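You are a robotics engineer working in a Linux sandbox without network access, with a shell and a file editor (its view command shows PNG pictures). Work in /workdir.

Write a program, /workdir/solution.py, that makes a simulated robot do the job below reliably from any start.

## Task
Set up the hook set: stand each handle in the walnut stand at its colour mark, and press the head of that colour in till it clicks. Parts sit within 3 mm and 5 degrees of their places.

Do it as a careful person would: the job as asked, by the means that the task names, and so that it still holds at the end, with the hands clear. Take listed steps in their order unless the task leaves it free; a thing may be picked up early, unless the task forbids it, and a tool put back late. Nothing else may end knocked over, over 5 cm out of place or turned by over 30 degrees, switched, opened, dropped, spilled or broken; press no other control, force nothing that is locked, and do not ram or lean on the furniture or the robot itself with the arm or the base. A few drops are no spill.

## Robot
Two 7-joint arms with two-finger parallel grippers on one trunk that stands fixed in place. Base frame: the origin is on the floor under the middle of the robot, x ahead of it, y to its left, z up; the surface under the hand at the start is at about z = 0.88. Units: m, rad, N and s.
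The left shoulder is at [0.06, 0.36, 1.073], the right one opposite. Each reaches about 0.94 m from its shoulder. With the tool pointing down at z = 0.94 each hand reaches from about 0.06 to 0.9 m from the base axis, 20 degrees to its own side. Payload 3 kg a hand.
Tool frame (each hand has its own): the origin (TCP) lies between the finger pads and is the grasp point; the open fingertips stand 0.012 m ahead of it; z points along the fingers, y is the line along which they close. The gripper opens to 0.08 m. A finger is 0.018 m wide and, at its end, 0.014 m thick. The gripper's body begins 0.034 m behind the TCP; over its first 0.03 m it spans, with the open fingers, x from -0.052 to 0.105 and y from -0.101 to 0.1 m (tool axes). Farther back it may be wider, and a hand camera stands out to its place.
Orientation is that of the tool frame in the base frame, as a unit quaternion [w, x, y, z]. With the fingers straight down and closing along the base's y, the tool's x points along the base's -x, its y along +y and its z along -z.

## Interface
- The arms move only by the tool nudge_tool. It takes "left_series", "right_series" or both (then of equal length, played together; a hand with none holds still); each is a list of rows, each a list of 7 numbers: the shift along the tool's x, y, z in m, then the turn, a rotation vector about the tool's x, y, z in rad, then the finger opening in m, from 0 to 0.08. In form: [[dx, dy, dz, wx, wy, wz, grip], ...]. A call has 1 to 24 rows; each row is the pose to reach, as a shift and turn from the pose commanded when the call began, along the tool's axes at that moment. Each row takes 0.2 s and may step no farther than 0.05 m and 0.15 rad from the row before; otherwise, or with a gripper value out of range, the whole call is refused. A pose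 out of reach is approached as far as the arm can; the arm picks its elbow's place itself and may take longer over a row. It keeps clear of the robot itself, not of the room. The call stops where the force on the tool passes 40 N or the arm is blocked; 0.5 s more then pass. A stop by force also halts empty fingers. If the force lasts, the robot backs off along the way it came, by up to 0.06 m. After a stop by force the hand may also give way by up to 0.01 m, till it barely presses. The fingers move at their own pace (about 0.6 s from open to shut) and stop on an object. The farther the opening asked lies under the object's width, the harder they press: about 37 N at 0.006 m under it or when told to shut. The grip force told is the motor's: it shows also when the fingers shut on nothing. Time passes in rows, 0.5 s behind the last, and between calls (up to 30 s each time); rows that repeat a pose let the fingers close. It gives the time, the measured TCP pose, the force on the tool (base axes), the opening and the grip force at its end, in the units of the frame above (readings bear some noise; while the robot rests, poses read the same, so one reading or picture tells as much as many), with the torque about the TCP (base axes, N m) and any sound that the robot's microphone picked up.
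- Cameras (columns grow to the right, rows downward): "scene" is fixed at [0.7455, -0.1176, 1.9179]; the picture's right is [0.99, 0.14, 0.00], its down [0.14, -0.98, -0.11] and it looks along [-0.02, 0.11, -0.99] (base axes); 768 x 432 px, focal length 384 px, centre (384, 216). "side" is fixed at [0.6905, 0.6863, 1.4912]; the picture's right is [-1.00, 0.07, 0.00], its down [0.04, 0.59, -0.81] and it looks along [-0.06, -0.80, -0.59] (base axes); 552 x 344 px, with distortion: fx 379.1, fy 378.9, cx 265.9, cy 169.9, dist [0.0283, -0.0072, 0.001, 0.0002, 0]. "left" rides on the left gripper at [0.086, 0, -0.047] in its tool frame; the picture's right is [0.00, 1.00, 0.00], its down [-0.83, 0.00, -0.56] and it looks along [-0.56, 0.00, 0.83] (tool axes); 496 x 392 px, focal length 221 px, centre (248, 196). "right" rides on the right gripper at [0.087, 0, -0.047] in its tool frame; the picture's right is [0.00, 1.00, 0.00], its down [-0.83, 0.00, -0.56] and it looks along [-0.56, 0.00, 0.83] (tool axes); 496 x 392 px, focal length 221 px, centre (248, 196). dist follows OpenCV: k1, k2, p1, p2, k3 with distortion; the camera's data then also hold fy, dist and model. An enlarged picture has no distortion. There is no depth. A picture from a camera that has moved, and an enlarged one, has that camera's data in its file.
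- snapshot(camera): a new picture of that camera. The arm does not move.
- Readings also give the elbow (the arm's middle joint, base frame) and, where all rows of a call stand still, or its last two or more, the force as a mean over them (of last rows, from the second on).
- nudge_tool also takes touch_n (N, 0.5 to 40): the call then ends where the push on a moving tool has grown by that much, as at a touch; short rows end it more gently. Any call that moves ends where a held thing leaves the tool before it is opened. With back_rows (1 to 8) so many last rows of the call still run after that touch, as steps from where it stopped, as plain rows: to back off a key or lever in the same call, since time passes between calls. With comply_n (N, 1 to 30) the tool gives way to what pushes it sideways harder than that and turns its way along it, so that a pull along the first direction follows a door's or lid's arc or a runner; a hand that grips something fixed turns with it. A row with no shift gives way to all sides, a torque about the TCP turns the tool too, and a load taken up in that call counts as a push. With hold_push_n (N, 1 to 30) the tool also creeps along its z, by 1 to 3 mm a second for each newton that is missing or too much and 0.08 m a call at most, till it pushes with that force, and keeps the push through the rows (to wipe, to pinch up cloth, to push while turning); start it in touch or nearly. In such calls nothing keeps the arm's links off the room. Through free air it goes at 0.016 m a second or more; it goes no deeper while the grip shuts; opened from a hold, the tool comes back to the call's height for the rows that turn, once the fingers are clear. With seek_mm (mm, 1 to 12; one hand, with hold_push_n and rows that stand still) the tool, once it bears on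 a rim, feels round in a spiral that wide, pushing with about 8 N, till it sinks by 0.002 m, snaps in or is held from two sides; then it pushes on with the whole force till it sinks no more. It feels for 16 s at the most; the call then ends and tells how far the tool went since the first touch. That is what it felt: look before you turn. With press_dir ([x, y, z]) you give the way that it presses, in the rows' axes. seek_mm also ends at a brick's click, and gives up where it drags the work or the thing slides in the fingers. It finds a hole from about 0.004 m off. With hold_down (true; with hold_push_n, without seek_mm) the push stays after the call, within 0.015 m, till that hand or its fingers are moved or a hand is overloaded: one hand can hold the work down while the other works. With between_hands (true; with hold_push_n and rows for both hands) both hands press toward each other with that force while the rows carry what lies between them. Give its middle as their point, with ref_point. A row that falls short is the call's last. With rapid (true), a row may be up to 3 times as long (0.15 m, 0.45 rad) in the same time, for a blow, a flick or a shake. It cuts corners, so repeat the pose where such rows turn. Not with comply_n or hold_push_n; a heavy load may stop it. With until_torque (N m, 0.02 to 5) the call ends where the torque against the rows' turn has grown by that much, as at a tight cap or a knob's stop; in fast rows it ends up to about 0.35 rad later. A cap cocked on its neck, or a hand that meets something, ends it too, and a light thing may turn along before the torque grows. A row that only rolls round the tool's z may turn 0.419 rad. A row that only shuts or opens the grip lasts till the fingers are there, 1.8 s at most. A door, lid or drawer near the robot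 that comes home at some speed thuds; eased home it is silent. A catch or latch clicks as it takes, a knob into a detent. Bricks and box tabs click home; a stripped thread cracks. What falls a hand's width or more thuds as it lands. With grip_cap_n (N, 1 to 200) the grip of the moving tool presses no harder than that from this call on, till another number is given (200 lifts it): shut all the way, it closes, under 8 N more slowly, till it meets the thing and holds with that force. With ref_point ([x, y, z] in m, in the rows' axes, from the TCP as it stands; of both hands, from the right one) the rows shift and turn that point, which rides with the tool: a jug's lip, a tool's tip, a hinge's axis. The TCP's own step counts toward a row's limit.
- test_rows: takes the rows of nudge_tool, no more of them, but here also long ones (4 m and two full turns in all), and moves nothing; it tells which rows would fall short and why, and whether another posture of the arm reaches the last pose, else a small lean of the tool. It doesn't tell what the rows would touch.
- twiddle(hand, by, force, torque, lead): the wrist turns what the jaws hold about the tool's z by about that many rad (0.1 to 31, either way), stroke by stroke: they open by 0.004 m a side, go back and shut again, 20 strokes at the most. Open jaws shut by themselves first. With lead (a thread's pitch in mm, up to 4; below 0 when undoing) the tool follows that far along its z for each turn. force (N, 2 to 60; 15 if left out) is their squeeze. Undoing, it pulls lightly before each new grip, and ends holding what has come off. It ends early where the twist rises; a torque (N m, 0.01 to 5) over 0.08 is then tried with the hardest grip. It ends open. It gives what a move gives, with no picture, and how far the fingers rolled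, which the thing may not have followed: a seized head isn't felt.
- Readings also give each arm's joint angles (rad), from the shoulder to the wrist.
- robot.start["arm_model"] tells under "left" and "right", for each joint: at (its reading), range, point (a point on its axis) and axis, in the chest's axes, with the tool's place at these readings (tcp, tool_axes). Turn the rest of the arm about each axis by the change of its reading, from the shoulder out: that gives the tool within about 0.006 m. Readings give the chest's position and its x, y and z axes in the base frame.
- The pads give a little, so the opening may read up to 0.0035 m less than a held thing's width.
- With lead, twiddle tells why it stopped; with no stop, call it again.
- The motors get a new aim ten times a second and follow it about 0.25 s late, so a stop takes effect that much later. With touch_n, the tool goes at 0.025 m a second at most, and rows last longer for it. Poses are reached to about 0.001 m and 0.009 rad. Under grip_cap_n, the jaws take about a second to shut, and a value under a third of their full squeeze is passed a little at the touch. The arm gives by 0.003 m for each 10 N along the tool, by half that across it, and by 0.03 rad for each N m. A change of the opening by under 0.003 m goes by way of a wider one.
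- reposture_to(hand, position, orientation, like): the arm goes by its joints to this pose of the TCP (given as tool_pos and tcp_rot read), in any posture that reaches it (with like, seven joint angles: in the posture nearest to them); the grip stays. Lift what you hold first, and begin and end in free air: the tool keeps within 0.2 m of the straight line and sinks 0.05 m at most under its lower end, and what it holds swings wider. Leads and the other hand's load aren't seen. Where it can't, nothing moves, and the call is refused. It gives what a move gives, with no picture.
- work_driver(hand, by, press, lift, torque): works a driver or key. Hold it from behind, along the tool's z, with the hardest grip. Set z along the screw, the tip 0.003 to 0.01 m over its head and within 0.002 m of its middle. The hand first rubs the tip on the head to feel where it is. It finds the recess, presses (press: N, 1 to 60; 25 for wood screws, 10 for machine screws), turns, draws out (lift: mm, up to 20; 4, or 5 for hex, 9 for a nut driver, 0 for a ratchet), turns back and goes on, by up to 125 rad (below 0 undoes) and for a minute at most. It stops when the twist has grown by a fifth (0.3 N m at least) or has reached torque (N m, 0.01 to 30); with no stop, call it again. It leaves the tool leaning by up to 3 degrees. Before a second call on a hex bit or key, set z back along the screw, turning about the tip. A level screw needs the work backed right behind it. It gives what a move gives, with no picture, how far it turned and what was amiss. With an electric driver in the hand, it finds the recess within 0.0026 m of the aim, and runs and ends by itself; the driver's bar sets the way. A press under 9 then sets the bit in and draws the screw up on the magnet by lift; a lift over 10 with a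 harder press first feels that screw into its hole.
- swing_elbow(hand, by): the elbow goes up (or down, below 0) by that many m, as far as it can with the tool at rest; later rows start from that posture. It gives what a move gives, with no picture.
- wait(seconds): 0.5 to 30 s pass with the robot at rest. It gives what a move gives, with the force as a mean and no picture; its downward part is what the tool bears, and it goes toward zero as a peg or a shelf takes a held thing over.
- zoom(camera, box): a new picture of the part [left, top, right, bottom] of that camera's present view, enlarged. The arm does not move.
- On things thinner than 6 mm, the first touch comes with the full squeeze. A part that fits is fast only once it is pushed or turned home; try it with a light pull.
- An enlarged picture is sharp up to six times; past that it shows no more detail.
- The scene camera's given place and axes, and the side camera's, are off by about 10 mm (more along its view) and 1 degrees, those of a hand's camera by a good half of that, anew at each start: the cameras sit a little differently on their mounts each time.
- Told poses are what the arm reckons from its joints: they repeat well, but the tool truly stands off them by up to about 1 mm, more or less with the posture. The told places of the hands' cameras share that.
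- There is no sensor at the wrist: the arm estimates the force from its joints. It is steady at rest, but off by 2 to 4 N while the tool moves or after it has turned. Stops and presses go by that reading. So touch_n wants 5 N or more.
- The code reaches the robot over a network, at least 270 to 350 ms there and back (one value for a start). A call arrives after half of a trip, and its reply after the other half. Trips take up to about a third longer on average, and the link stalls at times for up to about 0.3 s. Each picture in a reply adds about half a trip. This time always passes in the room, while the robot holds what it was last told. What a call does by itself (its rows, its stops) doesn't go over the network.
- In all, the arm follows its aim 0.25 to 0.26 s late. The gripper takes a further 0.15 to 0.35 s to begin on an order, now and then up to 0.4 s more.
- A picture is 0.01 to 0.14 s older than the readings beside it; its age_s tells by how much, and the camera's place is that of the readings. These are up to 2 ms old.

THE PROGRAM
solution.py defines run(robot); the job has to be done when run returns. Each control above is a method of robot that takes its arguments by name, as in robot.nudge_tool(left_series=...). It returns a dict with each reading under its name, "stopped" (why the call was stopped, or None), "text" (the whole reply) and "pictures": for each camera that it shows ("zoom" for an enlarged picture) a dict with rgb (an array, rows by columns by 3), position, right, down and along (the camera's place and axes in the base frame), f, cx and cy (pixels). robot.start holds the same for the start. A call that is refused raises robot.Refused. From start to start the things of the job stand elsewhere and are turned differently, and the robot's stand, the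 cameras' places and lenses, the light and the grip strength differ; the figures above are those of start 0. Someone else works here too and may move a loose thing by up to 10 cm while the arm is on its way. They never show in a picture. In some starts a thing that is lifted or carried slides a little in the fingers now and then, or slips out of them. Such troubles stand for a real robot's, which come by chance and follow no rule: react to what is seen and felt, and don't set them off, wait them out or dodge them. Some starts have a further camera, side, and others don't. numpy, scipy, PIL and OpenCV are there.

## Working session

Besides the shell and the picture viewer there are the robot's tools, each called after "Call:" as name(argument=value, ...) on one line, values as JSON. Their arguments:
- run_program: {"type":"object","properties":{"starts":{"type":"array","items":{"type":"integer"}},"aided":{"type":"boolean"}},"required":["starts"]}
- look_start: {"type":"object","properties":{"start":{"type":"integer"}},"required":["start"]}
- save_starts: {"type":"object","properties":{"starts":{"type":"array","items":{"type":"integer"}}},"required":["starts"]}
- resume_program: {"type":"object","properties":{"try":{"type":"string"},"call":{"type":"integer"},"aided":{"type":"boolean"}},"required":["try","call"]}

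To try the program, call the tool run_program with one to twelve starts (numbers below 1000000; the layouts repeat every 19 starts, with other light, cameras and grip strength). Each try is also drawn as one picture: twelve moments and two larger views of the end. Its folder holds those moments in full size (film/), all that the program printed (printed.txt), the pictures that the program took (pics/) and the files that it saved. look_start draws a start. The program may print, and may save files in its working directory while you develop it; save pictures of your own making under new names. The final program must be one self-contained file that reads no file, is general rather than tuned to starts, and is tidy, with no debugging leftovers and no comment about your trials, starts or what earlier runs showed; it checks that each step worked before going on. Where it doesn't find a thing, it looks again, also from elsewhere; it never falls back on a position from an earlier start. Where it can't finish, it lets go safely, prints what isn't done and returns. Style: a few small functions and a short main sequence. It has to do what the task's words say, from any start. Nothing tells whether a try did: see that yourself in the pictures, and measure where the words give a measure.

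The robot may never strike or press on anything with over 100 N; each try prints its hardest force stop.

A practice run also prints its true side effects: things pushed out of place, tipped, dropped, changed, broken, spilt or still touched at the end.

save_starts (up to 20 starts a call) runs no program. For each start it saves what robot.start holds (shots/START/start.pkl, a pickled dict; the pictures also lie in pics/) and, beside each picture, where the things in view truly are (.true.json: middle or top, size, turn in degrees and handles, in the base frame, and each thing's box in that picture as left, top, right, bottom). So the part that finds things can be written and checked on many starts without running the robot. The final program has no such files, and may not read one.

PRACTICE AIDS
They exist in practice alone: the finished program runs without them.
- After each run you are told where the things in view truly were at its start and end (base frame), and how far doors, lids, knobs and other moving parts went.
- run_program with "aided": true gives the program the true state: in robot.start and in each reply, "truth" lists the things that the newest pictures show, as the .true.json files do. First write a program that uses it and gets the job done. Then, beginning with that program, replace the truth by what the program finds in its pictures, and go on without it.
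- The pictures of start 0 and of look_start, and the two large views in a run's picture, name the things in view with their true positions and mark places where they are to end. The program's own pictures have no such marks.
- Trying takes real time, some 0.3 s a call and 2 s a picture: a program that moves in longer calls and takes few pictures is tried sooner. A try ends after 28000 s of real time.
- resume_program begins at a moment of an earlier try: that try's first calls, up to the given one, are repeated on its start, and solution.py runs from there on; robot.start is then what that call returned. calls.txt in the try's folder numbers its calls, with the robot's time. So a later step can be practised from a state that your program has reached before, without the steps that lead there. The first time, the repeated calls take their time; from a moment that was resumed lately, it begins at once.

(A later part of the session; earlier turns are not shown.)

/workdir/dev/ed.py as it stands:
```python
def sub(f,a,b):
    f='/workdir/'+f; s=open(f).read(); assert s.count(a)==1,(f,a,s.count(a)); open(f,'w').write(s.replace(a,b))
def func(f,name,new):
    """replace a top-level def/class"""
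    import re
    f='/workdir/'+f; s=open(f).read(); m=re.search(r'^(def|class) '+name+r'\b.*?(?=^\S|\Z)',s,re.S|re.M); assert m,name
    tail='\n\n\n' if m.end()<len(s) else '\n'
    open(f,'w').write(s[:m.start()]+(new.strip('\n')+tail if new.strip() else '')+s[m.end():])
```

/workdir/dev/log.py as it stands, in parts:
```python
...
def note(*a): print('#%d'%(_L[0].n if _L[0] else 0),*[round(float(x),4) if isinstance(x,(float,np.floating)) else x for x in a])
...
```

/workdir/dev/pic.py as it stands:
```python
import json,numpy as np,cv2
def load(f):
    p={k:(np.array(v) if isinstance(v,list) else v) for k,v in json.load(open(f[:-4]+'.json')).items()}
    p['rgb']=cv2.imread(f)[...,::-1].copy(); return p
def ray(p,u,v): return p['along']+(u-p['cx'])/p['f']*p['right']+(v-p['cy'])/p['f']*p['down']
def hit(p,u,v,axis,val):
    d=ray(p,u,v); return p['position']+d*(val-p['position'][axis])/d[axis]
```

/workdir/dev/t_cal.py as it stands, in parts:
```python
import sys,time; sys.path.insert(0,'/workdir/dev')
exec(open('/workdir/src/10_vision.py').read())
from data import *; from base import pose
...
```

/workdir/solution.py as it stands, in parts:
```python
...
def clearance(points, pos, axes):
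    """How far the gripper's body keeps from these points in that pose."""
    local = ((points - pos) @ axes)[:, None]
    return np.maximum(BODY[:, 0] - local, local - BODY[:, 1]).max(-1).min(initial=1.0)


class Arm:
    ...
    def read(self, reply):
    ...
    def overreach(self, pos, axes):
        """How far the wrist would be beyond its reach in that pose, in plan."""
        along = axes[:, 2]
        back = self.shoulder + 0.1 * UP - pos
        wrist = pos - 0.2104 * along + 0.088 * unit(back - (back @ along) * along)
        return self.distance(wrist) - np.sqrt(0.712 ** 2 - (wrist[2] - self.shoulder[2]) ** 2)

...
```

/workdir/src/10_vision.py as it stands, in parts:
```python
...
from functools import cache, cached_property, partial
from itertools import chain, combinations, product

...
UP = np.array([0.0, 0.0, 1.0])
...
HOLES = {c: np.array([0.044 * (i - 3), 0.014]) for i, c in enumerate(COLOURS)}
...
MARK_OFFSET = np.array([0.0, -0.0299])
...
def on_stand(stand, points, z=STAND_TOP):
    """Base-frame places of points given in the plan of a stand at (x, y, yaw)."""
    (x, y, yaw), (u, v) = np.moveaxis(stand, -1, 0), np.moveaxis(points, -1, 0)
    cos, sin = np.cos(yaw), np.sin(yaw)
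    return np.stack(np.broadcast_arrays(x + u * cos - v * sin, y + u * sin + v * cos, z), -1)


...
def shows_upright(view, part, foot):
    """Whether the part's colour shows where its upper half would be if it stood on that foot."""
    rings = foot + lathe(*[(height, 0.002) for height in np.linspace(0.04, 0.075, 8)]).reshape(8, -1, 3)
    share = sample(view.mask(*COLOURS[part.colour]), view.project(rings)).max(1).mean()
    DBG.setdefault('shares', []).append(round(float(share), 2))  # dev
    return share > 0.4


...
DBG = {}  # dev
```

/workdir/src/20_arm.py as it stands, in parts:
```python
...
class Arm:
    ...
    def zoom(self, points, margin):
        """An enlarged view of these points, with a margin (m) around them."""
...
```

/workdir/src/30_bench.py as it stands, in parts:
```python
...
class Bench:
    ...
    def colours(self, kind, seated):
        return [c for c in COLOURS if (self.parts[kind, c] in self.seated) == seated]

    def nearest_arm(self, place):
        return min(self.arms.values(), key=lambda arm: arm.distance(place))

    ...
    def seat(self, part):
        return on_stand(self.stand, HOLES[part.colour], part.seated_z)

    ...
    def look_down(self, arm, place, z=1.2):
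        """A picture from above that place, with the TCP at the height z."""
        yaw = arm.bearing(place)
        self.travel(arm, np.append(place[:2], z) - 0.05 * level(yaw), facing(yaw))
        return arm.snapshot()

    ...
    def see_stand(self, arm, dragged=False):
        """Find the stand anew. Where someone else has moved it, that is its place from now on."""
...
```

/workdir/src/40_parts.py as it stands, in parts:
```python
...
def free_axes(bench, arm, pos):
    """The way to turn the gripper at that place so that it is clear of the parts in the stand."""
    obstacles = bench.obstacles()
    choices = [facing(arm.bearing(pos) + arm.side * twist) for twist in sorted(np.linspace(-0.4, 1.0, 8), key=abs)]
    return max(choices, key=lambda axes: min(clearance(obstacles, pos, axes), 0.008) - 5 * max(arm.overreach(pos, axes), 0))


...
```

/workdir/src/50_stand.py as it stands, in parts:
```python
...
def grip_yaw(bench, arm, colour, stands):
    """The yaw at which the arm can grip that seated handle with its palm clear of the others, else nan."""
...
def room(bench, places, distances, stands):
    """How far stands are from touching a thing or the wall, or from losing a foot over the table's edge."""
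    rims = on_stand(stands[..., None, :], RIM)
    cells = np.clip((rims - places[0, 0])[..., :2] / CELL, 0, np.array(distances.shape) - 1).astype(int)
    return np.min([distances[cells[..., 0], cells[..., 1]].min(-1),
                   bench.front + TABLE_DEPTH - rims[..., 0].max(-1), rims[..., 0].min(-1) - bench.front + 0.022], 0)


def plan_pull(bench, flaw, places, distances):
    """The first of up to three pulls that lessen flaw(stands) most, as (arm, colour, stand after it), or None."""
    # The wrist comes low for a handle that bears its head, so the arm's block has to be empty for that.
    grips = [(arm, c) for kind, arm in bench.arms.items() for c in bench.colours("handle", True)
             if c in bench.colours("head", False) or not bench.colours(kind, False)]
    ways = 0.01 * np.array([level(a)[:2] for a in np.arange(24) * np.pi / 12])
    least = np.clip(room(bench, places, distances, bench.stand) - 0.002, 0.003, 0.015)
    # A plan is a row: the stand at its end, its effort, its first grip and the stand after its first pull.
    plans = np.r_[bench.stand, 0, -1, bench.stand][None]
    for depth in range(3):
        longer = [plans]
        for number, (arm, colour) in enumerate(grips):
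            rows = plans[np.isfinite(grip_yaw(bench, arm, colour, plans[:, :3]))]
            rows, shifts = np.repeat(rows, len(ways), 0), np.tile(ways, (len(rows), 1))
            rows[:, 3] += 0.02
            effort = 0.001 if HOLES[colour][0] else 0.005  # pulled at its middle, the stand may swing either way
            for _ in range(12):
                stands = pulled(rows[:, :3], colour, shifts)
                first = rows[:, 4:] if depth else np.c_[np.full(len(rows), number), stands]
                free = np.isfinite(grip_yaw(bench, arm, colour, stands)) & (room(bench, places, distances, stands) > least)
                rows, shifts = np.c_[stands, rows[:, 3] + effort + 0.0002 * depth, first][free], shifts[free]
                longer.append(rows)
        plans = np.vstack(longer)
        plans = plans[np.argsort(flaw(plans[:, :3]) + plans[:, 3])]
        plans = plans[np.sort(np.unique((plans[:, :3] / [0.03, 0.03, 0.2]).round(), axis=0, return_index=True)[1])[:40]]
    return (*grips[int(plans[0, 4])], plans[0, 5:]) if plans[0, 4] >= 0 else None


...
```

```bash
cd /workdir && cat src/55_fallen.py; cat build.sh; cat dev/log.py; cat dev/see.py dev/sumry.sh
```

```text
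# ---------------------------------------------------------------- picking up a part that has slipped out

MEETING = np.array([0.66, 0.0, 1.2])  # where a part goes from hand to hand
LOW_GRIP, HIGH_GRIP = 0.019, 0.062


def views_round(bench, part, place, span):
    """Views of a place from three sides, with the mark and the seated handle of the part's colour painted out."""
    arm, handle = bench.nearest_arm(place), bench.parts["handle", part.colour]
    arm.opening = 0.08
    for offset in ([0.0, -0.06, 0.0], [-0.08, 0.0, 0.0], [0.0, 0.06, 0.0]):
        bench.look_down(arm, place + offset, 1.01 + span)
        view = arm.zoom([place], span)
        if handle in bench.seated:
            view.erase(bench.seat(handle) + handle.bulk)
        yield view.erase(on_stand(bench.stand, HOLES[part.colour] + MARK_OFFSET + CORNERS * (MARK_SIZE + 0.004)))


def see_loose(bench, part):
    """Search the whole table for a part, and measure its foot and axis from close by."""
    for outward, ahead in product((0.1, 0.35, -0.15, -0.38), (0.15, 0.32)):
        place = np.array([bench.front + ahead, outward * bench.arms[part.kind].side, STAND_TOP])
        afar = spot_loose(list(views_round(bench, part, place, 0.2)), part, place, 0.2)
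        note('spotted', part, afar, DBG.pop('spot', None))  # dev
        if afar:
            views = list(views_round(bench, part, afar[0], 0.08))
            near = spot_loose(views, part, afar[0], 0.08)
            pose = near and fit_loose(views, part, *near)
            note('lying', part, pose, DBG.pop('spot', None), np.array(DBG.pop('lying', [])))  # dev
            if pose:
                bench.loose[part] = pose
                return pose
    raise Trouble("it is not to be seen")


def crowding(place, stands, margin=0.0):
    """By how much stands are too near a place for the gripper to get there."""
    distances = np.linalg.norm((on_stand(stands[..., None, :], RIM) - place)[..., :2], axis=-1)
    return 3 * np.maximum(0.085 + margin - distances.min(-1, keepdims=True), 0)


def plan_pick(bench, part, foot, axis):
    """An arm, a height on the lying part, a yaw and a free way down to it, with the camera toward its foot."""
    places, distances = (cells[::3, ::3] for cells in survey(bench))
    wall = places[places[..., 0] > bench.front + TABLE_DEPTH - 0.01]
    obstacles = np.vstack([bench.obstacles(), places.reshape(-1, 3) + 0.003 * UP, places[distances < 0.005] + 0.03 * UP]
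                          + [wall + height * UP for height in (0.05, 0.1)]
                          + [stored + other.bulk for other, stored in bench.seen.items()])
    obstacles = obstacles[np.linalg.norm(obstacles - foot, axis=1) < 0.28]
    skews = (0, 0.35, -0.35, 0.7, -0.7)  # the closing fingers turn the part into line
    for skew, lean, roll, arm in product(skews, (0, 0.25, -0.2, 0.5, -0.35, 0.75), (0, 0.2, -0.2), bench.arms.values()):
        height, most = (HIGH_GRIP, 1.3) if arm is bench.arms[part.kind] else (LOW_GRIP, 0.4)
        pos, yaw = foot + height * axis + 0.005 * UP, np.arctan2(-axis[1], -axis[0]) + skew
        axes = Rotation.from_rotvec(roll * level(yaw)).as_matrix() @ facing(yaw, lean)
        path = [arm.in_reach(pos + rise * UP, axes) for rise in (0.2, 0.15, 0.1, 0.05)]
        if (lean + np.arcsin(axis[2]) < most and arm.overreach(pos, axes) < 0 and arm.twist(pos, yaw) < TWISTS[1]
                and all(clearance(obstacles, *pose) > 0 for pose in path + [(pos, axes)])):
            note('pick', arm.hand, skew, lean, roll)  # dev
            return arm, height, yaw, path
    raise Trouble("it lies where no hand gets at it")


def pick_up(bench, part):
    """Lift a lying part, after sliding the stand out of the way. Gives the arm that holds it."""
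    foot, axis = bench.loose[part]
    stand, middle = bench.stand, foot + axis * part.length / 2
    if middle[2] < STAND_TOP:
        slide_stand(bench, partial(crowding, middle), lambda faults: not faults.any())
    if bench.stand is not stand:
        foot, axis = see_loose(bench, part)
    del bench.loose[part]
    arm, height, yaw, path = plan_pick(bench, part, foot, axis)
    axes = path[0][1]
    above = arm.shoulder + 0.58 * level(arm.bearing(foot)) + 0.13 * UP, axes
    arm.reposture(*above, twist=arm.twist(foot + height * axis, yaw))
    arm.opening = 0.04
    arm.go(path[0])
    try:
        arm.go(*path[1:], step=0.005, touch_n=8)
        take(arm, part, foot, axes, 0.05 * UP, height, axis)
    finally:
        arm.go(*[pose for pose in path[::-1] if pose[0][2] > arm.pos[2]], above, step=0.02)
    arm.reposture(above[0], facing(arm.bearing(foot), 0.0))
    bench.taken_from.setdefault(part, np.append(middle[:2], TABLE_Z))
    return arm


def hand_over(giver, taker, part, height, axes):
    """Hold a part upright before the robot, and let the other hand take it at that height, turned that way."""
    back = np.array([0, 0.12 * taker.side, 0])
    turned = Rotation.align_vectors([UP, back], [giver.held[1], UP], [np.inf, 1])[0].as_matrix()
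    pos = MEETING - turned @ giver.held[0]
    giver.reposture(pos - back, turned)
    taker.reposture(MEETING + height * UP + back, axes)
    giver.go((pos, turned), step=0.02)
    note('meet', giver.pos - pos, giver.joints, taker.joints)  # dev
    take(taker, part, giver.load()[0], axes, -0.04 * axes[:, 2], height)
    let_go(giver, -back)
    taker.go((taker.pos + back, axes), step=0.02)


def lay_down(arm, place):
    """Lower what the hand holds over that place till it touches, and let go."""
    axes = facing(arm.bearing(place), 0.0)
    arm.go(arm.in_reach(place + 0.25 * UP, axes))
    arm.move(arm.in_reach(place, axes), step=0.005, touch_n=6)
    let_go(arm)


def rescue(bench, part):
    """Pick up a fallen part and pass it from hand to hand till its own arm has it by the top."""
    own, other = sorted(bench.arms.values(), key=lambda arm: arm is not bench.arms[part.kind])
    place = bench.loose[part][0]
    try:
        if pick_up(bench, part) is own:
            hand_over(own, other, part, LOW_GRIP, facing(other.side * np.pi / 2, -np.pi / 2))
        hand_over(other, own, part, part.grip_at, facing(own.bearing(MEETING)))
        other.reposture(*other.parking)
    except Trouble:
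        for arm in sorted((own, other), key=lambda arm: bool(arm.held)):
            arm.reposture(*arm.parking)
            if arm.held:
                lay_down(arm, place)
        raise
#!/bin/bash
# build.sh dev|final|drop P N
cd /workdir
if [ "$1" = final ]; then cat src/*.py | grep -v '# dev$' > solution.py
elif [ "$1" = drop ]; then (cat src/*.py dev/log.py; echo "DROP_P,DROP_N=$2,$3"; cat dev/drop.py) > solution.py
else cat src/*.py dev/log.py > solution.py; fi
python -c "import solution"

# ---- development wrapper ----
import json as _json, time as _time, traceback as _tb
np.set_printoptions(precision=4,suppress=True,linewidth=250)
_L=[None]
def note(*a): print('#%d'%(_L[0].n if _L[0] else 0),*[round(float(x),4) if isinstance(x,(float,np.floating)) else x for x in a])
class _Logged:
    def __init__(s, robot):
        s._r=robot; s.start=robot.start; s.Refused=robot.Refused; s.n=0; s.f=open('log.jsonl','w'); s._put('start',{},robot.start); _L[0]=s
    def _put(s,name,kw,x):
        s.truth=x.get('truth')
        extra=[l for l in x.get('text','').split('\n') if l and not l.startswith(('left_','right_','chest','time'))] if name not in('start','snapshot','zoom') else []
        s.f.write(_json.dumps({'n':s.n,'call':name,'kw':kw,**{k:v for k,v in x.items() if k not in('pictures','text','arm_model')},'extra':extra,'npic':len(x.get('pictures',{}))},default=lambda o:o.tolist())+'\n'); s.f.flush()
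    def __getattr__(s,name):
        def call(**kw):
            s.n+=1
            x=getattr(s._r,name)(**kw); s._put(name,kw,x); return x
        return call
_run=run
def run(robot):
    try: _run(_Logged(robot))
    except Exception: print('CRASH',_tb.format_exc())
    finally: print('cpu',_time.process_time()); print(' \n'*1500)
import pickle as _pk
_View=View.__init__
def _vi(s,picture,white,mount):
    _View(s,picture,white,mount); s._src=(_L[0].n if _L[0] else 0,np.array(white),np.array(mount))
View.__init__=_vi
def _rec(name):
    f=globals()[name]
    def g(view,*a):
        r=f(view,*a)
        if _L[0]:
            with open('vis.pkl','ab') as o: _pk.dump(dict(fn=name,src=[v._src for v in view] if isinstance(view,list) else view._src,args=[(x.kind,x.colour) if isinstance(x,Part) else None if callable(x) else x for x in a],res=r,truth=_L[0].truth),o)
        return r
    globals()[name]=g
for _n in ('find_upright','find_held','spot_loose','find_stand','fit_loose'):
    if _n in globals(): _rec(_n)
"""see.py run cols width n n n  -> /tmp/a.png montage of pictures by wrapper call number"""
import sys; sys.path.insert(0,'/workdir/dev')
from data import *; from mont import mont
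run=glob.glob(f'/workdir/runs/{sys.argv[1]}')[0]; S={e['n']:e['file'] for e in shots(run)}
mont([S[int(n)] for n in sys.argv[4:]],'/tmp/a.png',int(sys.argv[2]),int(sys.argv[3]))
#!/bin/bash
# sumry.sh RUNPREFIX
cd /workdir
for d in runs/$1*; do sed -i "/^ *$/d" $d/printed.txt; echo "== $d pulls $(grep -c ' pull ' $d/printed.txt)"; grep -v '^ *$' $d/printed.txt | grep -v '^#\|^cpu\|All seven' | cut -c1-200; grep " home " $d/printed.txt | tail -n +4; grep "unseen [a-z]\|trouble\|press [78] [0-9][0-9]" $d/printed.txt;  grep ' pull ' $d/printed.txt | grep -v None | cut -c1-250; done
```

```bash
cd /workdir && python dev/see.py 020_start34 2 700 350 353; tail -8 runs/020_start34/printed.txt; cat dev/data.py
```

```text
#338 socket [-0.2801 -0.3786] [0.7292 1.    ]
#340 over [0.0968 0.0741 8.3098]
#341 press 7 3.9145 True False
#342 press 20 -0.3809 True True
#350 unseen pink head [1.0, 1.0, 1.0, 1.0, 1.0, 1.0, 0.0]
#353 unseen pink head [0.0]
Not in place: pink head
cpu 28.258593624
import json,glob,numpy as np
from pic import load
def shots(run):
    L=[json.loads(l) for l in open(f'{run}/log.jsonl')]
    fs=[f for f in sorted(glob.glob(f'{run}/pics/*.png'),key=lambda f:int(f.split('/')[-1].split('_')[0])) if '/000_' not in f]
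    out=[];last=L[0]
    for e in L[1:]:
        if 'left_tool_pos' in e: last=e
        if e['npic']: out.append(dict(file=fs[len(out)],call=e['call'],kw=e['kw'],read=last,truth=e.get('truth'),n=e['n']))
    return out
```

View /tmp/a.png

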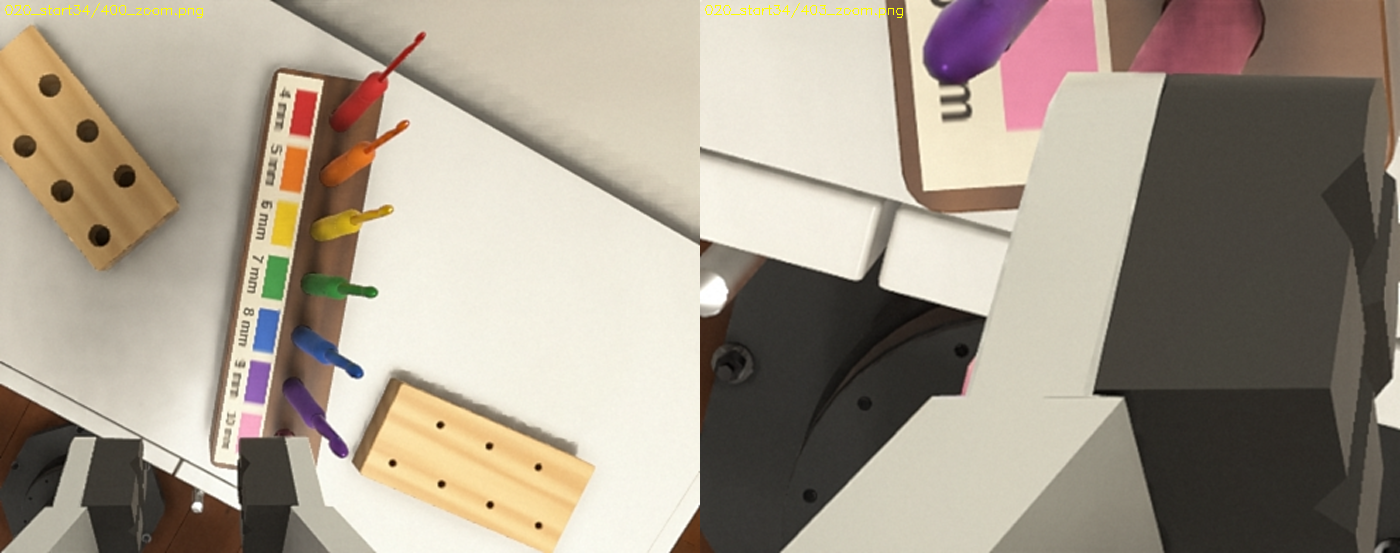

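```bash
cd /workdir && cat > /tmp/e.py <<'EOF'
import sys; sys.path.insert(0,'/workdir/dev')
from ed import *
func('src/60_job.py','inspect','''def head_views(bench, arm, part):
    """Pictures of a seated head: from here, then from either side of it."""
    for side in (-0.07, 0.07):
        yield arm.zoom([bench.seat(part) + 0.05 * UP], 0.04)
        bench.look_down(arm, on_stand(bench.stand, HOLES[part.colour] + [0, side]))
    yield arm.zoom([bench.seat(part) + 0.05 * UP], 0.04)


def inspect(bench):
    """Look at the stand once more, and strike off the heads that do not show over their handles."""
    arm = bench.nearest_arm(on_stand(bench.stand, MARK_OFFSET))
    arm.opening = 0.08
    bench.look_down(arm, on_stand(bench.stand, 2.5 * MARK_OFFSET))
    bench.see_stand(arm)
    for part in [bench.parts["head", colour] for colour in bench.colours("head", True)]:
        if not any(shows_upright(view, part, bench.seat(part)) for view in head_views(bench, arm, part)):
            bench.seated.remove(part)
    note('shares', DBG.pop('shares', None))  # dev
''')
sub('src/10_vision.py','from itertools import chain, combinations, product','from itertools import combinations, product')
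EOF
cat dev/ed.py; python /tmp/e.py; sed -n 36,80p src/60_job.py; ./build.sh drop 0.25 3; cat dev/drop.py
```

```text
def sub(f,a,b):
    f='/workdir/'+f; s=open(f).read(); assert s.count(a)==1,(f,a,s.count(a)); open(f,'w').write(s.replace(a,b))
def func(f,name,new):
    """replace a top-level def/class"""
    import re
    f='/workdir/'+f; s=open(f).read(); m=re.search(r'^(def|class) '+name+r'\b.*?(?=^\S|\Z)',s,re.S|re.M); assert m,name
    tail='\n\n\n' if m.end()<len(s) else '\n'
    open(f,'w').write(s[:m.start()]+(new.strip('\n')+tail if new.strip() else '')+s[m.end():])
            print(f"The {part}: {trouble}")
            note('trouble', bench.robot.snapshot(camera='scene') and '')  # dev
            failures[part.colour] += 1


def head_views(bench, arm, part):
    """Pictures of a seated head: from here, then from either side of it."""
    for side in (-0.07, 0.07):
        yield arm.zoom([bench.seat(part) + 0.05 * UP], 0.04)
        bench.look_down(arm, on_stand(bench.stand, HOLES[part.colour] + [0, side]))
    yield arm.zoom([bench.seat(part) + 0.05 * UP], 0.04)


def inspect(bench):
    """Look at the stand once more, and strike off the heads that do not show over their handles."""
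    arm = bench.nearest_arm(on_stand(bench.stand, MARK_OFFSET))
    arm.opening = 0.08
    bench.look_down(arm, on_stand(bench.stand, 2.5 * MARK_OFFSET))
    bench.see_stand(arm)
    for part in [bench.parts["head", colour] for colour in bench.colours("head", True)]:
        if not any(shows_upright(view, part, bench.seat(part)) for view in head_views(bench, arm, part)):
            bench.seated.remove(part)
    note('shares', DBG.pop('shares', None))  # dev


def run(robot):
    bench = Bench(robot)
    try:
        get_ready(bench)
        install_all(bench, "handle", COLOURS, next_handle)
        install_all(bench, "head", bench.colours("handle", True), next_head)
        put_stand_back(bench)
        inspect(bench)
    except (Trouble, robot.Refused) as trouble:
        print(f"Stopped: {trouble}")
    for arm in bench.arms.values():
        with suppress(Trouble):
            bench.park(arm)
    missing = [str(part) for part in bench.parts.values() if part not in bench.seated]
    print("Not in place: " + ", ".join(missing) if missing else "All seven hooks stand at their marks.")

# ---- experiment: let parts go on the way
_rng=np.random.default_rng(); _aim=aim; _dropped=set(); _DROP=[False]; _N=[0]
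def aim(bench,arm,part):
    if part not in _dropped and _rng.random()<DROP_P and len(_dropped)<DROP_N: _dropped.add(part); _DROP[0]=arm.hand
    return _aim(bench,arm,part)
_ga=_Logged.__getattr__
def _g(s,name):
    f=_ga(s,name)
    def call(**kw):
        k=f'{_DROP[0]}_series'
        if name=='nudge_tool' and k in kw:
            rows=kw[k]=(kw[k]+[list(kw[k][-1]) for _ in range(6)])[:24]; i=_rng.integers(0,max(len(rows)-9,1)); _DROP[0]=False
            for r in rows[i:i+2]: r[6]=0.022
            note('DROP',i,len(rows))
        return f(**kw)
    return call
_Logged.__getattr__=_g
```

```bash
cd /workdir && python - <<'EOF'
import sys; sys.path.insert(0,'/workdir/dev')
from ed import *
sub('src/60_job.py','''from here, then from either side of it."""
    for side in (-0.07, 0.07):''','''from here, then from either side, so that its mark is not behind it."""
    for side in (-0.07, 0.13):''')
EOF
./build.sh drop 0.25 3
```

```text
(no output)
```

Call:
run_program(starts=[42,43,44,45,46,53], aided=true)

```text
start 42: the program ran to its end; ended at 1015 s after 490 calls; force stops 0; side effects: none; picture: runs/021_start42/film.png
truly, at the start (base frame, m): walnut hook stand middle [0.817, 0.051, 0.902], turned 47.0 degrees; hook handle middle [0.781, 0.437, 0.932], turned -89.0 degrees; hook handle middle [0.733, 0.412, 0.932], turned -89.0 degrees; hook handle middle [0.782, 0.341, 0.932], turned -89.0 degrees; hook handle middle [0.734, 0.316, 0.932], turned -89.0 degrees; hook handle middle [0.733, 0.46, 0.932], turned -89.0 degrees; hook handle middle [0.782, 0.389, 0.932], turned -89.0 degrees; hook handle middle [0.734, 0.364, 0.932], turned -89.0 degrees; hook head middle [0.728, -0.278, 0.933], turned -58.0 degrees; hook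 head middle [0.756, -0.232, 0.933], turned -58.0 degrees; hook head middle [0.678, -0.196, 0.933], turned -58.0 degrees; hook head middle [0.731, -0.191, 0.933], turned -58.0 degrees; hook head middle [0.781, -0.273, 0.933], turned -58.0 degrees; hook head middle [0.753, -0.319, 0.933], turned -58.0 degrees; hook head middle [0.703, -0.237, 0.933], turned -58.0 degrees; head block middle [0.736, -0.245, 0.892], turned -58.0 degrees
truly, at the end (base frame, m): walnut hook stand middle [0.806, 0.051, 0.902], turned 47.0 degrees; hook handle middle [0.705, -0.035, 0.938], turned -106.0 degrees; hook handle middle [0.736, -0.004, 0.938], turned -118.0 degrees; hook handle middle [0.766, 0.029, 0.938], turned -108.0 degrees; hook handle middle [0.796, 0.061, 0.938], turned -108.0 degrees; hook handle middle [0.826, 0.093, 0.938], turned -118.0 degrees; hook handle middle [0.856, 0.125, 0.938], turned -118.0 degrees; hook handle middle [0.887, 0.157, 0.938], turned -118.0 degrees; hook head middle [0.706, -0.036, 1.014], turned -33.0 degrees; hook head middle [0.736, -0.004, 1.013], turned -46.0 degrees; hook head middle [0.766, 0.029, 1.013], turned -50.0 degrees; hook head middle [0.796, 0.061, 1.013], turned -39.0 degrees; hook head middle [0.826, 0.093, 1.013], turned -31.0 degrees; hook head middle [0.856, 0.125, 1.013], turned -28.0 degrees; hook head middle [0.887, 0.157, 1.013], turned -10.0 degrees; handle block middle [0.758, 0.388, 0.895], turned -89.0 degrees

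start 43: the program ran to its end; ended at 1677 s after 982 calls; force stops 0; side effects: hookset head green on the floor; picture: runs/021_start43/film.png
truly, at the start (base frame, m): walnut hook stand middle [0.8, 0.05, 0.902], turned 141.0 degrees; hook handle middle [0.852, 0.377, 0.932], turned -120.0 degrees; hook handle middle [0.799, 0.381, 0.932], turned -120.0 degrees; hook handle middle [0.804, 0.294, 0.932], turned -120.0 degrees; hook handle middle [0.75, 0.298, 0.932], turned -120.0 degrees; hook handle middle [0.823, 0.422, 0.932], turned -120.0 degrees; hook handle middle [0.828, 0.336, 0.932], turned -120.0 degrees; hook handle middle [0.774, 0.339, 0.932], turned -120.0 degrees; hook head middle [0.708, -0.25, 0.933], turned -66.0 degrees; hook head middle [0.742, -0.209, 0.933], turned -66.0 degrees; hook head middle [0.669, -0.163, 0.933], turned -66.0 degrees; hook head middle [0.723, -0.165, 0.933], turned -66.0 degrees; hook head middle [0.762, -0.253, 0.933], turned -66.0 degrees; hook head middle [0.728, -0.294, 0.933], turned -66.0 degrees; hook head middle [0.689, -0.206, 0.933], turned -66.0 degrees; head block middle [0.72, -0.219, 0.892], turned -66.0 degrees
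truly, at the end (base frame, m): walnut hook stand middle [0.786, 0.022, 0.902], turned 158.0 degrees; hook handle middle [0.903, -0.04, 0.938], turned -128.0 degrees; hook handle middle [0.862, -0.024, 0.938], turned -129.0 degrees; hook handle middle [0.821, -0.008, 0.938], turned -122.0 degrees; hook handle middle [0.78, 0.009, 0.938], turned -121.0 degrees; hook handle middle [0.74, 0.025, 0.938], turned -146.0 degrees; hook handle middle [0.699, 0.04, 0.938], turned -124.0 degrees; hook handle middle [0.657, 0.057, 0.938], turned 174.0 degrees; hook head middle [0.903, -0.04, 1.013], turned -2.0 degrees; hook head middle [0.862, -0.024, 1.013], turned -34.0 degrees; hook head middle [0.821, -0.008, 1.013], turned -43.0 degrees; hook head middle [0.517, -0.084, 0.006], turned 56.0 degrees; hook head middle [0.74, 0.025, 1.014], turned -29.0 degrees; hook head middle [0.699, 0.04, 1.013], turned -27.0 degrees; hook head middle [0.656, 0.057, 1.014], turned -47.0 degrees; handle block middle [0.807, 0.348, 0.895], turned -120.0 degrees

start 44: the program ran to its end; ended at 1302 s after 657 calls; force stops 0; side effects: none; picture: runs/021_start44/film.png
truly, at the start (base frame, m): walnut hook stand middle [0.904, 0.017, 0.902], turned 100.0 degrees; hook handle middle [0.766, 0.244, 0.932], turned -95.0 degrees; hook handle middle [0.716, 0.224, 0.932], turned -95.0 degrees; hook handle middle [0.758, 0.148, 0.932], turned -95.0 degrees; hook handle middle [0.708, 0.128, 0.932], turned -95.0 degrees; hook handle middle [0.72, 0.272, 0.932], turned -95.0 degrees; hook handle middle [0.762, 0.196, 0.932], turned -95.0 degrees; hook handle middle [0.712, 0.176, 0.932], turned -95.0 degrees; hook head middle [0.675, -0.356, 0.933], turned -105.0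 degrees; hook head middle [0.728, -0.345, 0.933], turned -105.0 degrees; hook head middle [0.7, -0.263, 0.933], turned -105.0 degrees; hook head middle [0.74, -0.299, 0.933], turned -105.0 degrees; hook head middle [0.716, -0.392, 0.933], turned -105.0 degrees; hook head middle [0.663, -0.403, 0.933], turned -105.0 degrees; hook head middle [0.688, -0.31, 0.933], turned -105.0 degrees; handle block middle [0.738, 0.198, 0.895], turned -95.0 degrees
truly, at the end (base frame, m): walnut hook stand middle [0.881, 0.011, 0.902], turned 103.0 degrees; hook handle middle [0.896, -0.121, 0.938], turned -91.0 degrees; hook handle middle [0.887, -0.078, 0.938], turned -118.0 degrees; hook handle middle [0.877, -0.035, 0.938], turned -84.0 degrees; hook handle middle [0.868, 0.007, 0.938], turned -89.0 degrees; hook handle middle [0.858, 0.05, 0.938], turned -92.0 degrees; hook handle middle [0.848, 0.093, 0.938], turned -92.0 degrees; hook handle middle [0.838, 0.136, 0.938], turned -92.0 degrees; hook head middle [0.897, -0.121, 1.014], turned -86.0 degrees; hook head middle [0.887, -0.078, 1.013], turned -81.0 degrees; hook head middle [0.877, -0.035, 1.013], turned -85.0 degrees; hook head middle [0.868, 0.007, 1.013], turned 44.0 degrees; hook head middle [0.858, 0.05, 1.014], turned -69.0 degrees; hook head middle [0.848, 0.093, 1.013], turned 77.0 degrees; hook head middle [0.838, 0.136, 1.014], turned -70.0 degrees; head block middle [0.705, -0.336, 0.892], turned -105.0 degrees

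start 45: the program ran to its end; ended at 923 s after 466 calls; force stops 0; side effects: none; picture: runs/021_start45/film.png
truly, at the start (base frame, m): walnut hook stand middle [0.839, 0.064, 0.902], turned 82.0 degrees; hook handle middle [0.812, 0.395, 0.932], turned -110.0 degrees; hook handle middle [0.759, 0.388, 0.932], turned -110.0 degrees; hook handle middle [0.78, 0.304, 0.932], turned -110.0 degrees; hook handle middle [0.726, 0.298, 0.932], turned -110.0 degrees; hook handle middle [0.775, 0.434, 0.932], turned -110.0 degrees; hook handle middle [0.796, 0.35, 0.932], turned -110.0 degrees; hook handle middle [0.743, 0.343, 0.932], turned -110.0 degrees; hook head middle [0.712, -0.259, 0.933], turned -53.0 degrees; hook head middle [0.736, -0.211, 0.933], turned -53.0 degrees; hook head middle [0.655, -0.182, 0.933], turned -53.0 degrees; hook head middle [0.707, -0.173, 0.933], turned -53.0 degrees; hook head middle [0.765, -0.249, 0.933], turned -53.0 degrees; hook head middle [0.741, -0.297, 0.933], turned -53.0 degrees; hook head middle [0.683, -0.221, 0.933], turned -53.0 degrees; handle block middle [0.773, 0.358, 0.895], turned -110.0 degrees
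truly, at the end (base frame, m): walnut hook stand middle [0.813, 0.067, 0.902], turned 77.0 degrees; hook handle middle [0.771, -0.059, 0.938], turned -149.0 degrees; hook handle middle [0.78, -0.016, 0.938], turned -141.0 degrees; hook handle middle [0.79, 0.027, 0.938], turned -134.0 degrees; hook handle middle [0.799, 0.07, 0.938], turned -129.0 degrees; hook handle middle [0.809, 0.112, 0.938], turned -150.0 degrees; hook handle middle [0.819, 0.156, 0.938], turned -130.0 degrees; hook handle middle [0.828, 0.198, 0.938], turned -116.0 degrees; hook head middle [0.771, -0.059, 1.013], turned -40.0 degrees; hook head middle [0.78, -0.016, 1.013], turned -41.0 degrees; hook head middle [0.79, 0.027, 1.013], turned -43.0 degrees; hook head middle [0.799, 0.07, 1.013], turned -57.0 degrees; hook head middle [0.809, 0.112, 1.014], turned -47.0 degrees; hook head middle [0.819, 0.156, 1.014], turned 2.0 degrees; hook head middle [0.828, 0.198, 1.014], turned -136.0 degrees; handle block middle [0.773, 0.358, 0.895], turned -110.0 degrees

start 46: the program ran to its end; ended at 1115 s after 626 calls; force stops 0; side effects: none; picture: runs/021_start46/film.png
truly, at the start (base frame, m): walnut hook stand middle [0.785, 0.083, 0.902], turned 172.0 degrees; hook handle middle [0.736, 0.362, 0.932], turned -92.0 degrees; hook handle middle [0.687, 0.34, 0.932], turned -92.0 degrees; hook handle middle [0.732, 0.266, 0.932], turned -92.0 degrees; hook handle middle [0.683, 0.244, 0.932], turned -92.0 degrees; hook handle middle [0.689, 0.388, 0.932], turned -92.0 degrees; hook handle middle [0.734, 0.314, 0.932], turned -92.0 degrees; hook handle middle [0.685, 0.292, 0.932], turned -92.0 degrees; hook head middle [0.781, -0.298, 0.933], turned -80.0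 degrees; hook head middle [0.824, -0.266, 0.933], turned -80.0 degrees; hook head middle [0.765, -0.203, 0.933], turned -80.0 degrees; hook head middle [0.816, -0.219, 0.933], turned -80.0 degrees; hook head middle [0.832, -0.313, 0.933], turned -80.0 degrees; hook head middle [0.789, -0.345, 0.933], turned -80.0 degrees; hook head middle [0.773, -0.25, 0.933], turned -80.0 degrees; handle block middle [0.71, 0.315, 0.895], turned -92.0 degrees
truly, at the end (base frame, m): walnut hook stand middle [0.776, 0.067, 0.902], turned 155.0 degrees; hook handle middle [0.889, -0.002, 0.938], turned -130.0 degrees; hook handle middle [0.849, 0.017, 0.938], turned -132.0 degrees; hook handle middle [0.809, 0.036, 0.938], turned -100.0 degrees; hook handle middle [0.77, 0.054, 0.938], turned -100.0 degrees; hook handle middle [0.73, 0.073, 0.938], turned -161.0 degrees; hook handle middle [0.69, 0.092, 0.938], turned -10.0 degrees; hook handle middle [0.65, 0.111, 0.938], turned -153.0 degrees; hook head middle [0.889, -0.003, 1.014], turned -60.0 degrees; hook head middle [0.905, -0.218, 0.886], turned -125.0 degrees; hook head middle [0.809, 0.036, 1.014], turned -66.0 degrees; hook head middle [0.77, 0.054, 1.013], turned -60.0 degrees; hook head middle [0.73, 0.073, 1.013], turned -49.0 degrees; hook head middle [0.69, 0.092, 1.013], turned -44.0 degrees; hook head middle [0.651, 0.111, 1.013], turned -50.0 degrees; handle block middle [0.71, 0.315, 0.895], turned -92.0 degrees

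start 53: the program ran to its end; ended at 915 s after 445 calls; force stops 0; side effects: none; picture: runs/021_start53/film.png
truly, at the start (base frame, m): walnut hook stand middle [0.788, -0.055, 0.902], turned -171.0 degrees; hook handle middle [0.827, 0.203, 0.932], turned -112.0 degrees; hook handle middle [0.774, 0.199, 0.932], turned -112.0 degrees; hook handle middle [0.791, 0.114, 0.932], turned -112.0 degrees; hook handle middle [0.738, 0.11, 0.932], turned -112.0 degrees; hook handle middle [0.791, 0.243, 0.932], turned -112.0 degrees; hook handle middle [0.809, 0.159, 0.932], turned -112.0 degrees; hook handle middle [0.756, 0.154, 0.932], turned -112.0 degrees; hook head middle [0.693, -0.306, 0.933], turned -85.0 degrees; hook head middle [0.739, -0.278, 0.933], turned -85.0 degrees; hook head middle [0.685, -0.211, 0.933], turned -85.0 degrees; hook head middle [0.735, -0.23, 0.933], turned -85.0 degrees; hook head middle [0.743, -0.326, 0.933], turned -85.0 degrees; hook head middle [0.698, -0.354, 0.933], turned -85.0 degrees; hook head middle [0.689, -0.259, 0.933], turned -85.0 degrees; handle block middle [0.787, 0.168, 0.895], turned -112.0 degrees
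truly, at the end (base frame, m): walnut hook stand middle [0.783, -0.034, 0.902], turned -173.0 degrees; hook handle middle [0.915, -0.032, 0.938], turned -157.0 degrees; hook handle middle [0.871, -0.038, 0.938], turned -126.0 degrees; hook handle middle [0.828, -0.043, 0.938], turned -111.0 degrees; hook handle middle [0.785, -0.048, 0.938], turned -125.0 degrees; hook handle middle [0.741, -0.053, 0.938], turned -128.0 degrees; hook handle middle [0.697, -0.059, 0.938], turned -131.0 degrees; hook handle middle [0.653, -0.064, 0.938], turned -148.0 degrees; hook head middle [0.915, -0.032, 1.013], turned -96.0 degrees; hook head middle [0.871, -0.038, 1.013], turned -100.0 degrees; hook head middle [0.828, -0.043, 1.013], turned -89.0 degrees; hook head middle [0.785, -0.048, 1.013], turned -85.0 degrees; hook head middle [0.741, -0.053, 1.014], turned -75.0 degrees; hook head middle [0.697, -0.059, 1.013], turned -77.0 degrees; hook head middle [0.654, -0.064, 1.014], turned -68.0 degrees; head block middle [0.715, -0.278, 0.892], turned -85.0 degrees
```

```bash
cd /workdir && dev/sumry.sh 021; grep -h "shares" runs/021*/printed.txt; cat dev/resc.sh; dev/resc.sh 021_start46 150 | head -60
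```

```text
== runs/021_start42 pulls 6
The purple handle: it slipped out of the fingers
The pink head: it slipped out of the fingers
The pink head: its place is out of reach
The green head: it slipped out of the fingers
#62 trouble 
#186 trouble 
#287 trouble 
#342 trouble 
== runs/021_start43 pulls 8
The pink handle: it slipped out of the fingers
The red head: it slipped out of the fingers
The red head: no grip on the red head: the fingers stood 0 mm apart
The green head: it slipped out of the fingers
The green head: it is not to be seen
The green head: it is not to be seen
The green head: it is not to be seen
The green head: it is not to be seen
The red head: its place is out of reach
Not in place: green head
#105 trouble 
#264 trouble 
#334 trouble 
#391 trouble 
#474 trouble 
#606 trouble 
#690 trouble 
#774 trouble 
#906 press 7 13.1808 True True
#911 press 7 12.9784 True True
#919 trouble 
== runs/021_start44 pulls 7
The red handle: it slipped out of the fingers
The red handle: its place is out of reach
The purple head: it slipped out of the fingers
The green head: it slipped out of the fingers
The green head: no grip on the green head: the fingers stood 39 mm apart
#165 press 8 31.3194 True False
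#169 trouble 
#270 trouble 
#361 trouble 
#473 trouble 
#511 trouble 
== runs/021_start45 pulls 2
The orange handle: it slipped out of the fingers
The pink head: it slipped out of the fingers
The purple head: it slipped out of the fingers
#60 trouble 
#131 press 8 32.0094 True False
#185 trouble 
#266 trouble 
== runs/021_start46 pulls 6
The blue handle: it slipped out of the fingers
The purple handle: it slipped out of the fingers
The orange head: it slipped out of the fingers
The orange head: it lies where no hand gets at it
The orange head: it lies where no hand gets at it
The orange head: it lies where no hand gets at it
The orange head: it lies where no hand gets at it
Not in place: orange head
#90 trouble 
#116 trouble 
#303 trouble 
#336 trouble 
#512 trouble 
#565 trouble 
#616 trouble 
== runs/021_start53 pulls 6
The purple head: it slipped out of the fingers
#64 press 8 28.7138 True False
#317 trouble 
#489 shares [1.0, 1.0, 1.0, 1.0, 1.0, 1.0, 1.0]
#981 shares [1.0, 1.0, 1.0, 1.0, 1.0, 1.0]
#656 shares [1.0, 1.0, 1.0, 1.0, 1.0, 1.0, 1.0]
#465 shares [1.0, 1.0, 1.0, 1.0, 1.0, 1.0, 1.0]
#625 shares [1.0, 1.0, 1.0, 1.0, 1.0, 1.0]
#444 shares [1.0, 1.0, 1.0, 1.0, 1.0, 1.0, 1.0]
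#!/bin/bash
cd /workdir
for d in runs/$1*; do sed -i '/^ *$/d' $d/printed.txt; echo == $d; grep -v ' take \| meet \| spotted \| gap \| held \| over \| socket \| press 20\| press 8 -\?[0-4]\.\| press 7 -\?[0-6]\.\| mount \| front \| pulled \|#[0-9][0-9]\? home\| trouble\| pull .*None\|spotted.*None\|slipped out' $d/printed.txt | sed 's/array//g; s/  */ /g' | cut -c1-${2:-210}; done
== runs/021_start46
#87 DROP 1 20
#113 DROP 8 19
#143 lying purple handle (([0.6673, 0.2167, 0.888 ]), ([ 0.6713, -0.7412, -0.006 ])) (np.float32(1.0000001), 620) [0.61 0.58 0.81 0.72]
#175 lying purple handle (([0.6673, 0.2167, 0.8875]), ([ 0.6706, -0.7418, -0.0037])) (np.float32(1.0000001), 613) [0.83 0.7 0.66 0.55]
#178 pick left 0 0 0
#300 DROP 2 19
#330 lying orange head (([ 0.9392, -0.2414, 0.8887]), ([-0.8346, 0.5462, -0.071 ])) (np.float32(0.68798834), 97) [0.47 0.55 0.17 0.25]
The orange head: it lies where no hand gets at it
#488 lying orange head None None []
#506 lying orange head (([ 0.9391, -0.2414, 0.8884]), ([-0.834, 0.546, -0.079])) (np.float32(0.6679417), 97) [0.58 0.58 0.15 0.25]
The orange head: it lies where no hand gets at it
#540 lying orange head None None []
#559 lying orange head (([ 0.9389, -0.2415, 0.8886]), ([-0.834 , 0.5479, -0.0656])) (np.float32(0.68161356), 103) [0.14 0.24 0.56 0.57]
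The orange head: it lies where no hand gets at it
#592 lying orange head None None []
#610 lying orange head (([ 0.9391, -0.2416, 0.888 ]), ([-0.8338, 0.5475, -0.0708])) (np.float32(0.694865), 97) [0.51 0.35 0.16 0.22]
The orange head: it lies where no hand gets at it
#625 shares [1.0, 1.0, 1.0, 1.0, 1.0, 1.0]
Not in place: orange head
cpu 47.717933395
```

```bash
cd /workdir && ./build.sh final && wc solution.py && grep -n "DBG\|note(\|# dev" solution.py; awk 'length>120{print FILENAME":"FNR": "length}' src/*.py; cat > dev/unused.py <<'EOF'
import ast,collections,builtins
src=open('/workdir/solution.py').read(); t=ast.parse(src)
loads=collections.Counter(n.id for n in ast.walk(t) if isinstance(n,ast.Name) and isinstance(n.ctx,ast.Load))
attrs=collections.Counter(n.attr for n in ast.walk(t) if isinstance(n,ast.Attribute) and isinstance(n.ctx,ast.Load))
defined=set(dir(builtins))
for n in ast.walk(t):
    if isinstance(n,(ast.FunctionDef,ast.ClassDef)):
        defined.add(n.name)
        if not loads[n.name] and not attrs[n.name] and not n.name.startswith('__'): print('unused def',n.name)
    if isinstance(n,(ast.Import,ast.ImportFrom)):
        for a in n.names:
            defined.add(a.asname or a.name)
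            if not loads[a.asname or a.name]: print('unused import',a.name)
    if isinstance(n,ast.Name) and isinstance(n.ctx,ast.Store): defined.add(n.id)
    if isinstance(n,ast.arg): defined.add(n.arg)
    if isinstance(n,ast.ExceptHandler) and n.name: defined.add(n.name)
    if isinstance(n,ast.Attribute) and isinstance(n.ctx,ast.Store) and not attrs[n.attr]: print('unused attr',n.attr)
for n in t.body:
    if isinstance(n,ast.Assign):
        for x in ast.walk(n):
            if isinstance(x,ast.Name) and isinstance(x.ctx,ast.Store) and not loads[x.id]: print('unused global',x.id)
for f in ast.walk(t):
    if isinstance(f,ast.FunctionDef):
        l={n.id for n in ast.walk(f) if isinstance(n,ast.Name) and isinstance(n.ctx,ast.Load)}
        s={n.id for n in ast.walk(f) if isinstance(n,ast.Name) and isinstance(n.ctx,ast.Store)}|{a.arg for a in f.args.args}
        for x in s-l-{'_','self'}: print('unused local',f.name,x)
        if f.end_lineno-f.lineno>28: print('long',f.name,f.end_lineno-f.lineno)
print('undefined',set(loads)-defined)
EOF
python dev/unused.py; grep -n "#" solution.py | grep -v "# ----"
```

```text
 1223  7335 58015 solution.py
src/40_parts.py:5: 123
src/40_parts.py:34: 124
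src/50_stand.py:87: 123
unused def run
undefined set()
16:# Colours in the order of the stand's marks: hue range, saturation range, typical tint.
114:        self.sunk = self.sections[0][0]  # in its block
291:    while guesses and len(fits) < 4:  # the row of seated handles can pass for the row of marks at first sight
303:    # Bare metal mirrors the wood, which turns a part's hue toward that of the next colour.
345:    play = 6 if part.kind == "handle" else 0  # mm ahead or back; a head's outline does not tell this from a slide
364:    needed = 0.05 if abs(slid[0][2]) > 0.003 else 0.25  # a slide of a few mm hardly shows
423:LEAN = np.radians(30)  # of the fingers: the palm then clears the neighbours and the camera looks down
424:REACH = 0.875  # from the shoulder, in plan, at the height of the parts
426:TWISTS = (-0.45, 4.9)  # of the wrist out of that posture, from stop to stop
428:# Opposite corners, in the tool's axes, of the palm with the wrist and of the camera with its stalk.
585:# Poses for seeing the stand from several sides: ahead, outward, height, outward yaw, lean.
599:        self.seen, self.taken_from = {}, {}  # the feet of parts in their blocks
600:        self.loose = {}  # the feet and axes of parts that have fallen
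706:MISSES = 0.0015 * np.array([[0, 0, 0], [0, 0, 0], [0, 1, 0], [0, -1, 0], [1, 0, 0], [-1, 0, 0]])  # allowed for, try by try
881:SIDE_LEAN = np.radians(55)  # of the fingers, to grip a handle below its head
946:    # The wrist comes low for a handle that bears its head, so the arm's block has to be empty for that.
951:    # A plan is a row: the stand at its end, its effort, its first grip and the stand after its first pull.
959:            effort = 0.001 if HOLES[colour][0] else 0.005  # pulled at its middle, the stand may swing either way
1033:MEETING = np.array([0.66, 0.0, 1.2])  # where a part goes from hand to hand
1078:    skews = (0, 0.35, -0.35, 0.7, -0.7)  # the closing fingers turn the part into line
```

```bash
cd /workdir && python - <<'EOF'
import sys; sys.path.insert(0,'/workdir/dev')
from ed import *
sub('src/40_parts.py','''MISSES = 0.0015 * np.array([[0, 0, 0], [0, 0, 0], [0, 1, 0], [0, -1, 0], [1, 0, 0], [-1, 0, 0]])  # allowed for, try by try''',
'''# Where to aim beside the middle of a hole, each time a part lands on its rim.
MISSES = 0.0015 * np.array([[0, 0, 0], [0, 0, 0], [0, 1, 0], [0, -1, 0], [1, 0, 0], [-1, 0, 0]])''')
sub('src/40_parts.py','''    return max(choices, key=lambda axes: min(clearance(obstacles, pos, axes), 0.008) - 5 * max(arm.overreach(pos, axes), 0))''',
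'''    merits = [min(clearance(obstacles, pos, axes), 0.008) - 5 * max(arm.overreach(pos, axes), 0) for axes in choices]
    return choices[np.argmax(merits)]''')
sub('src/50_stand.py','''                free = np.isfinite(grip_yaw(bench, arm, colour, stands)) & (room(bench, places, distances, stands) > least)
''','''                free = np.isfinite(grip_yaw(bench, arm, colour, stands))
                free &= room(bench, places, distances, stands) > least
''')
EOF
./build.sh final; python dev/unused.py; awk 'length>120' solution.py; ls runs/021_start53; python - <<'EOF'
import json,glob
s=set()
for f in glob.glob('/workdir/runs/0*/log.jsonl'):
    e=json.loads(open(f).readline()); s.add((tuple(round(x,3) for x in e.get('chest position',[])),))
print(s)
EOF
sed -n 410,424p solution.py
```

```text
unused def run
undefined set()
calls.txt
film
film.png
log.jsonl
pics
printed.txt
solution.py
vis.pkl
{((-0.0, 0.0, 1.073),)}


def find_clutter(view, places):
    """Which places of a grid on the table are taken by something."""
    things = cv2.morphologyEx(view.mask((0, 360), (0.22, 1.0)), cv2.MORPH_CLOSE, np.ones((9, 9)))
    taken = np.minimum(*(sample(things, view.project(places + height * UP)) for height in (0, 0.024))) > 0.5
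    return cv2.morphologyEx(taken.astype(np.uint8), cv2.MORPH_OPEN, np.ones((7, 7))) > 0




# ---------------------------------------------------------------- the arms

LEAN = np.radians(30)  # of the fingers: the palm then clears the neighbours and the camera looks down
REACH = 0.875  # from the shoulder, in plan, at the height of the parts
```

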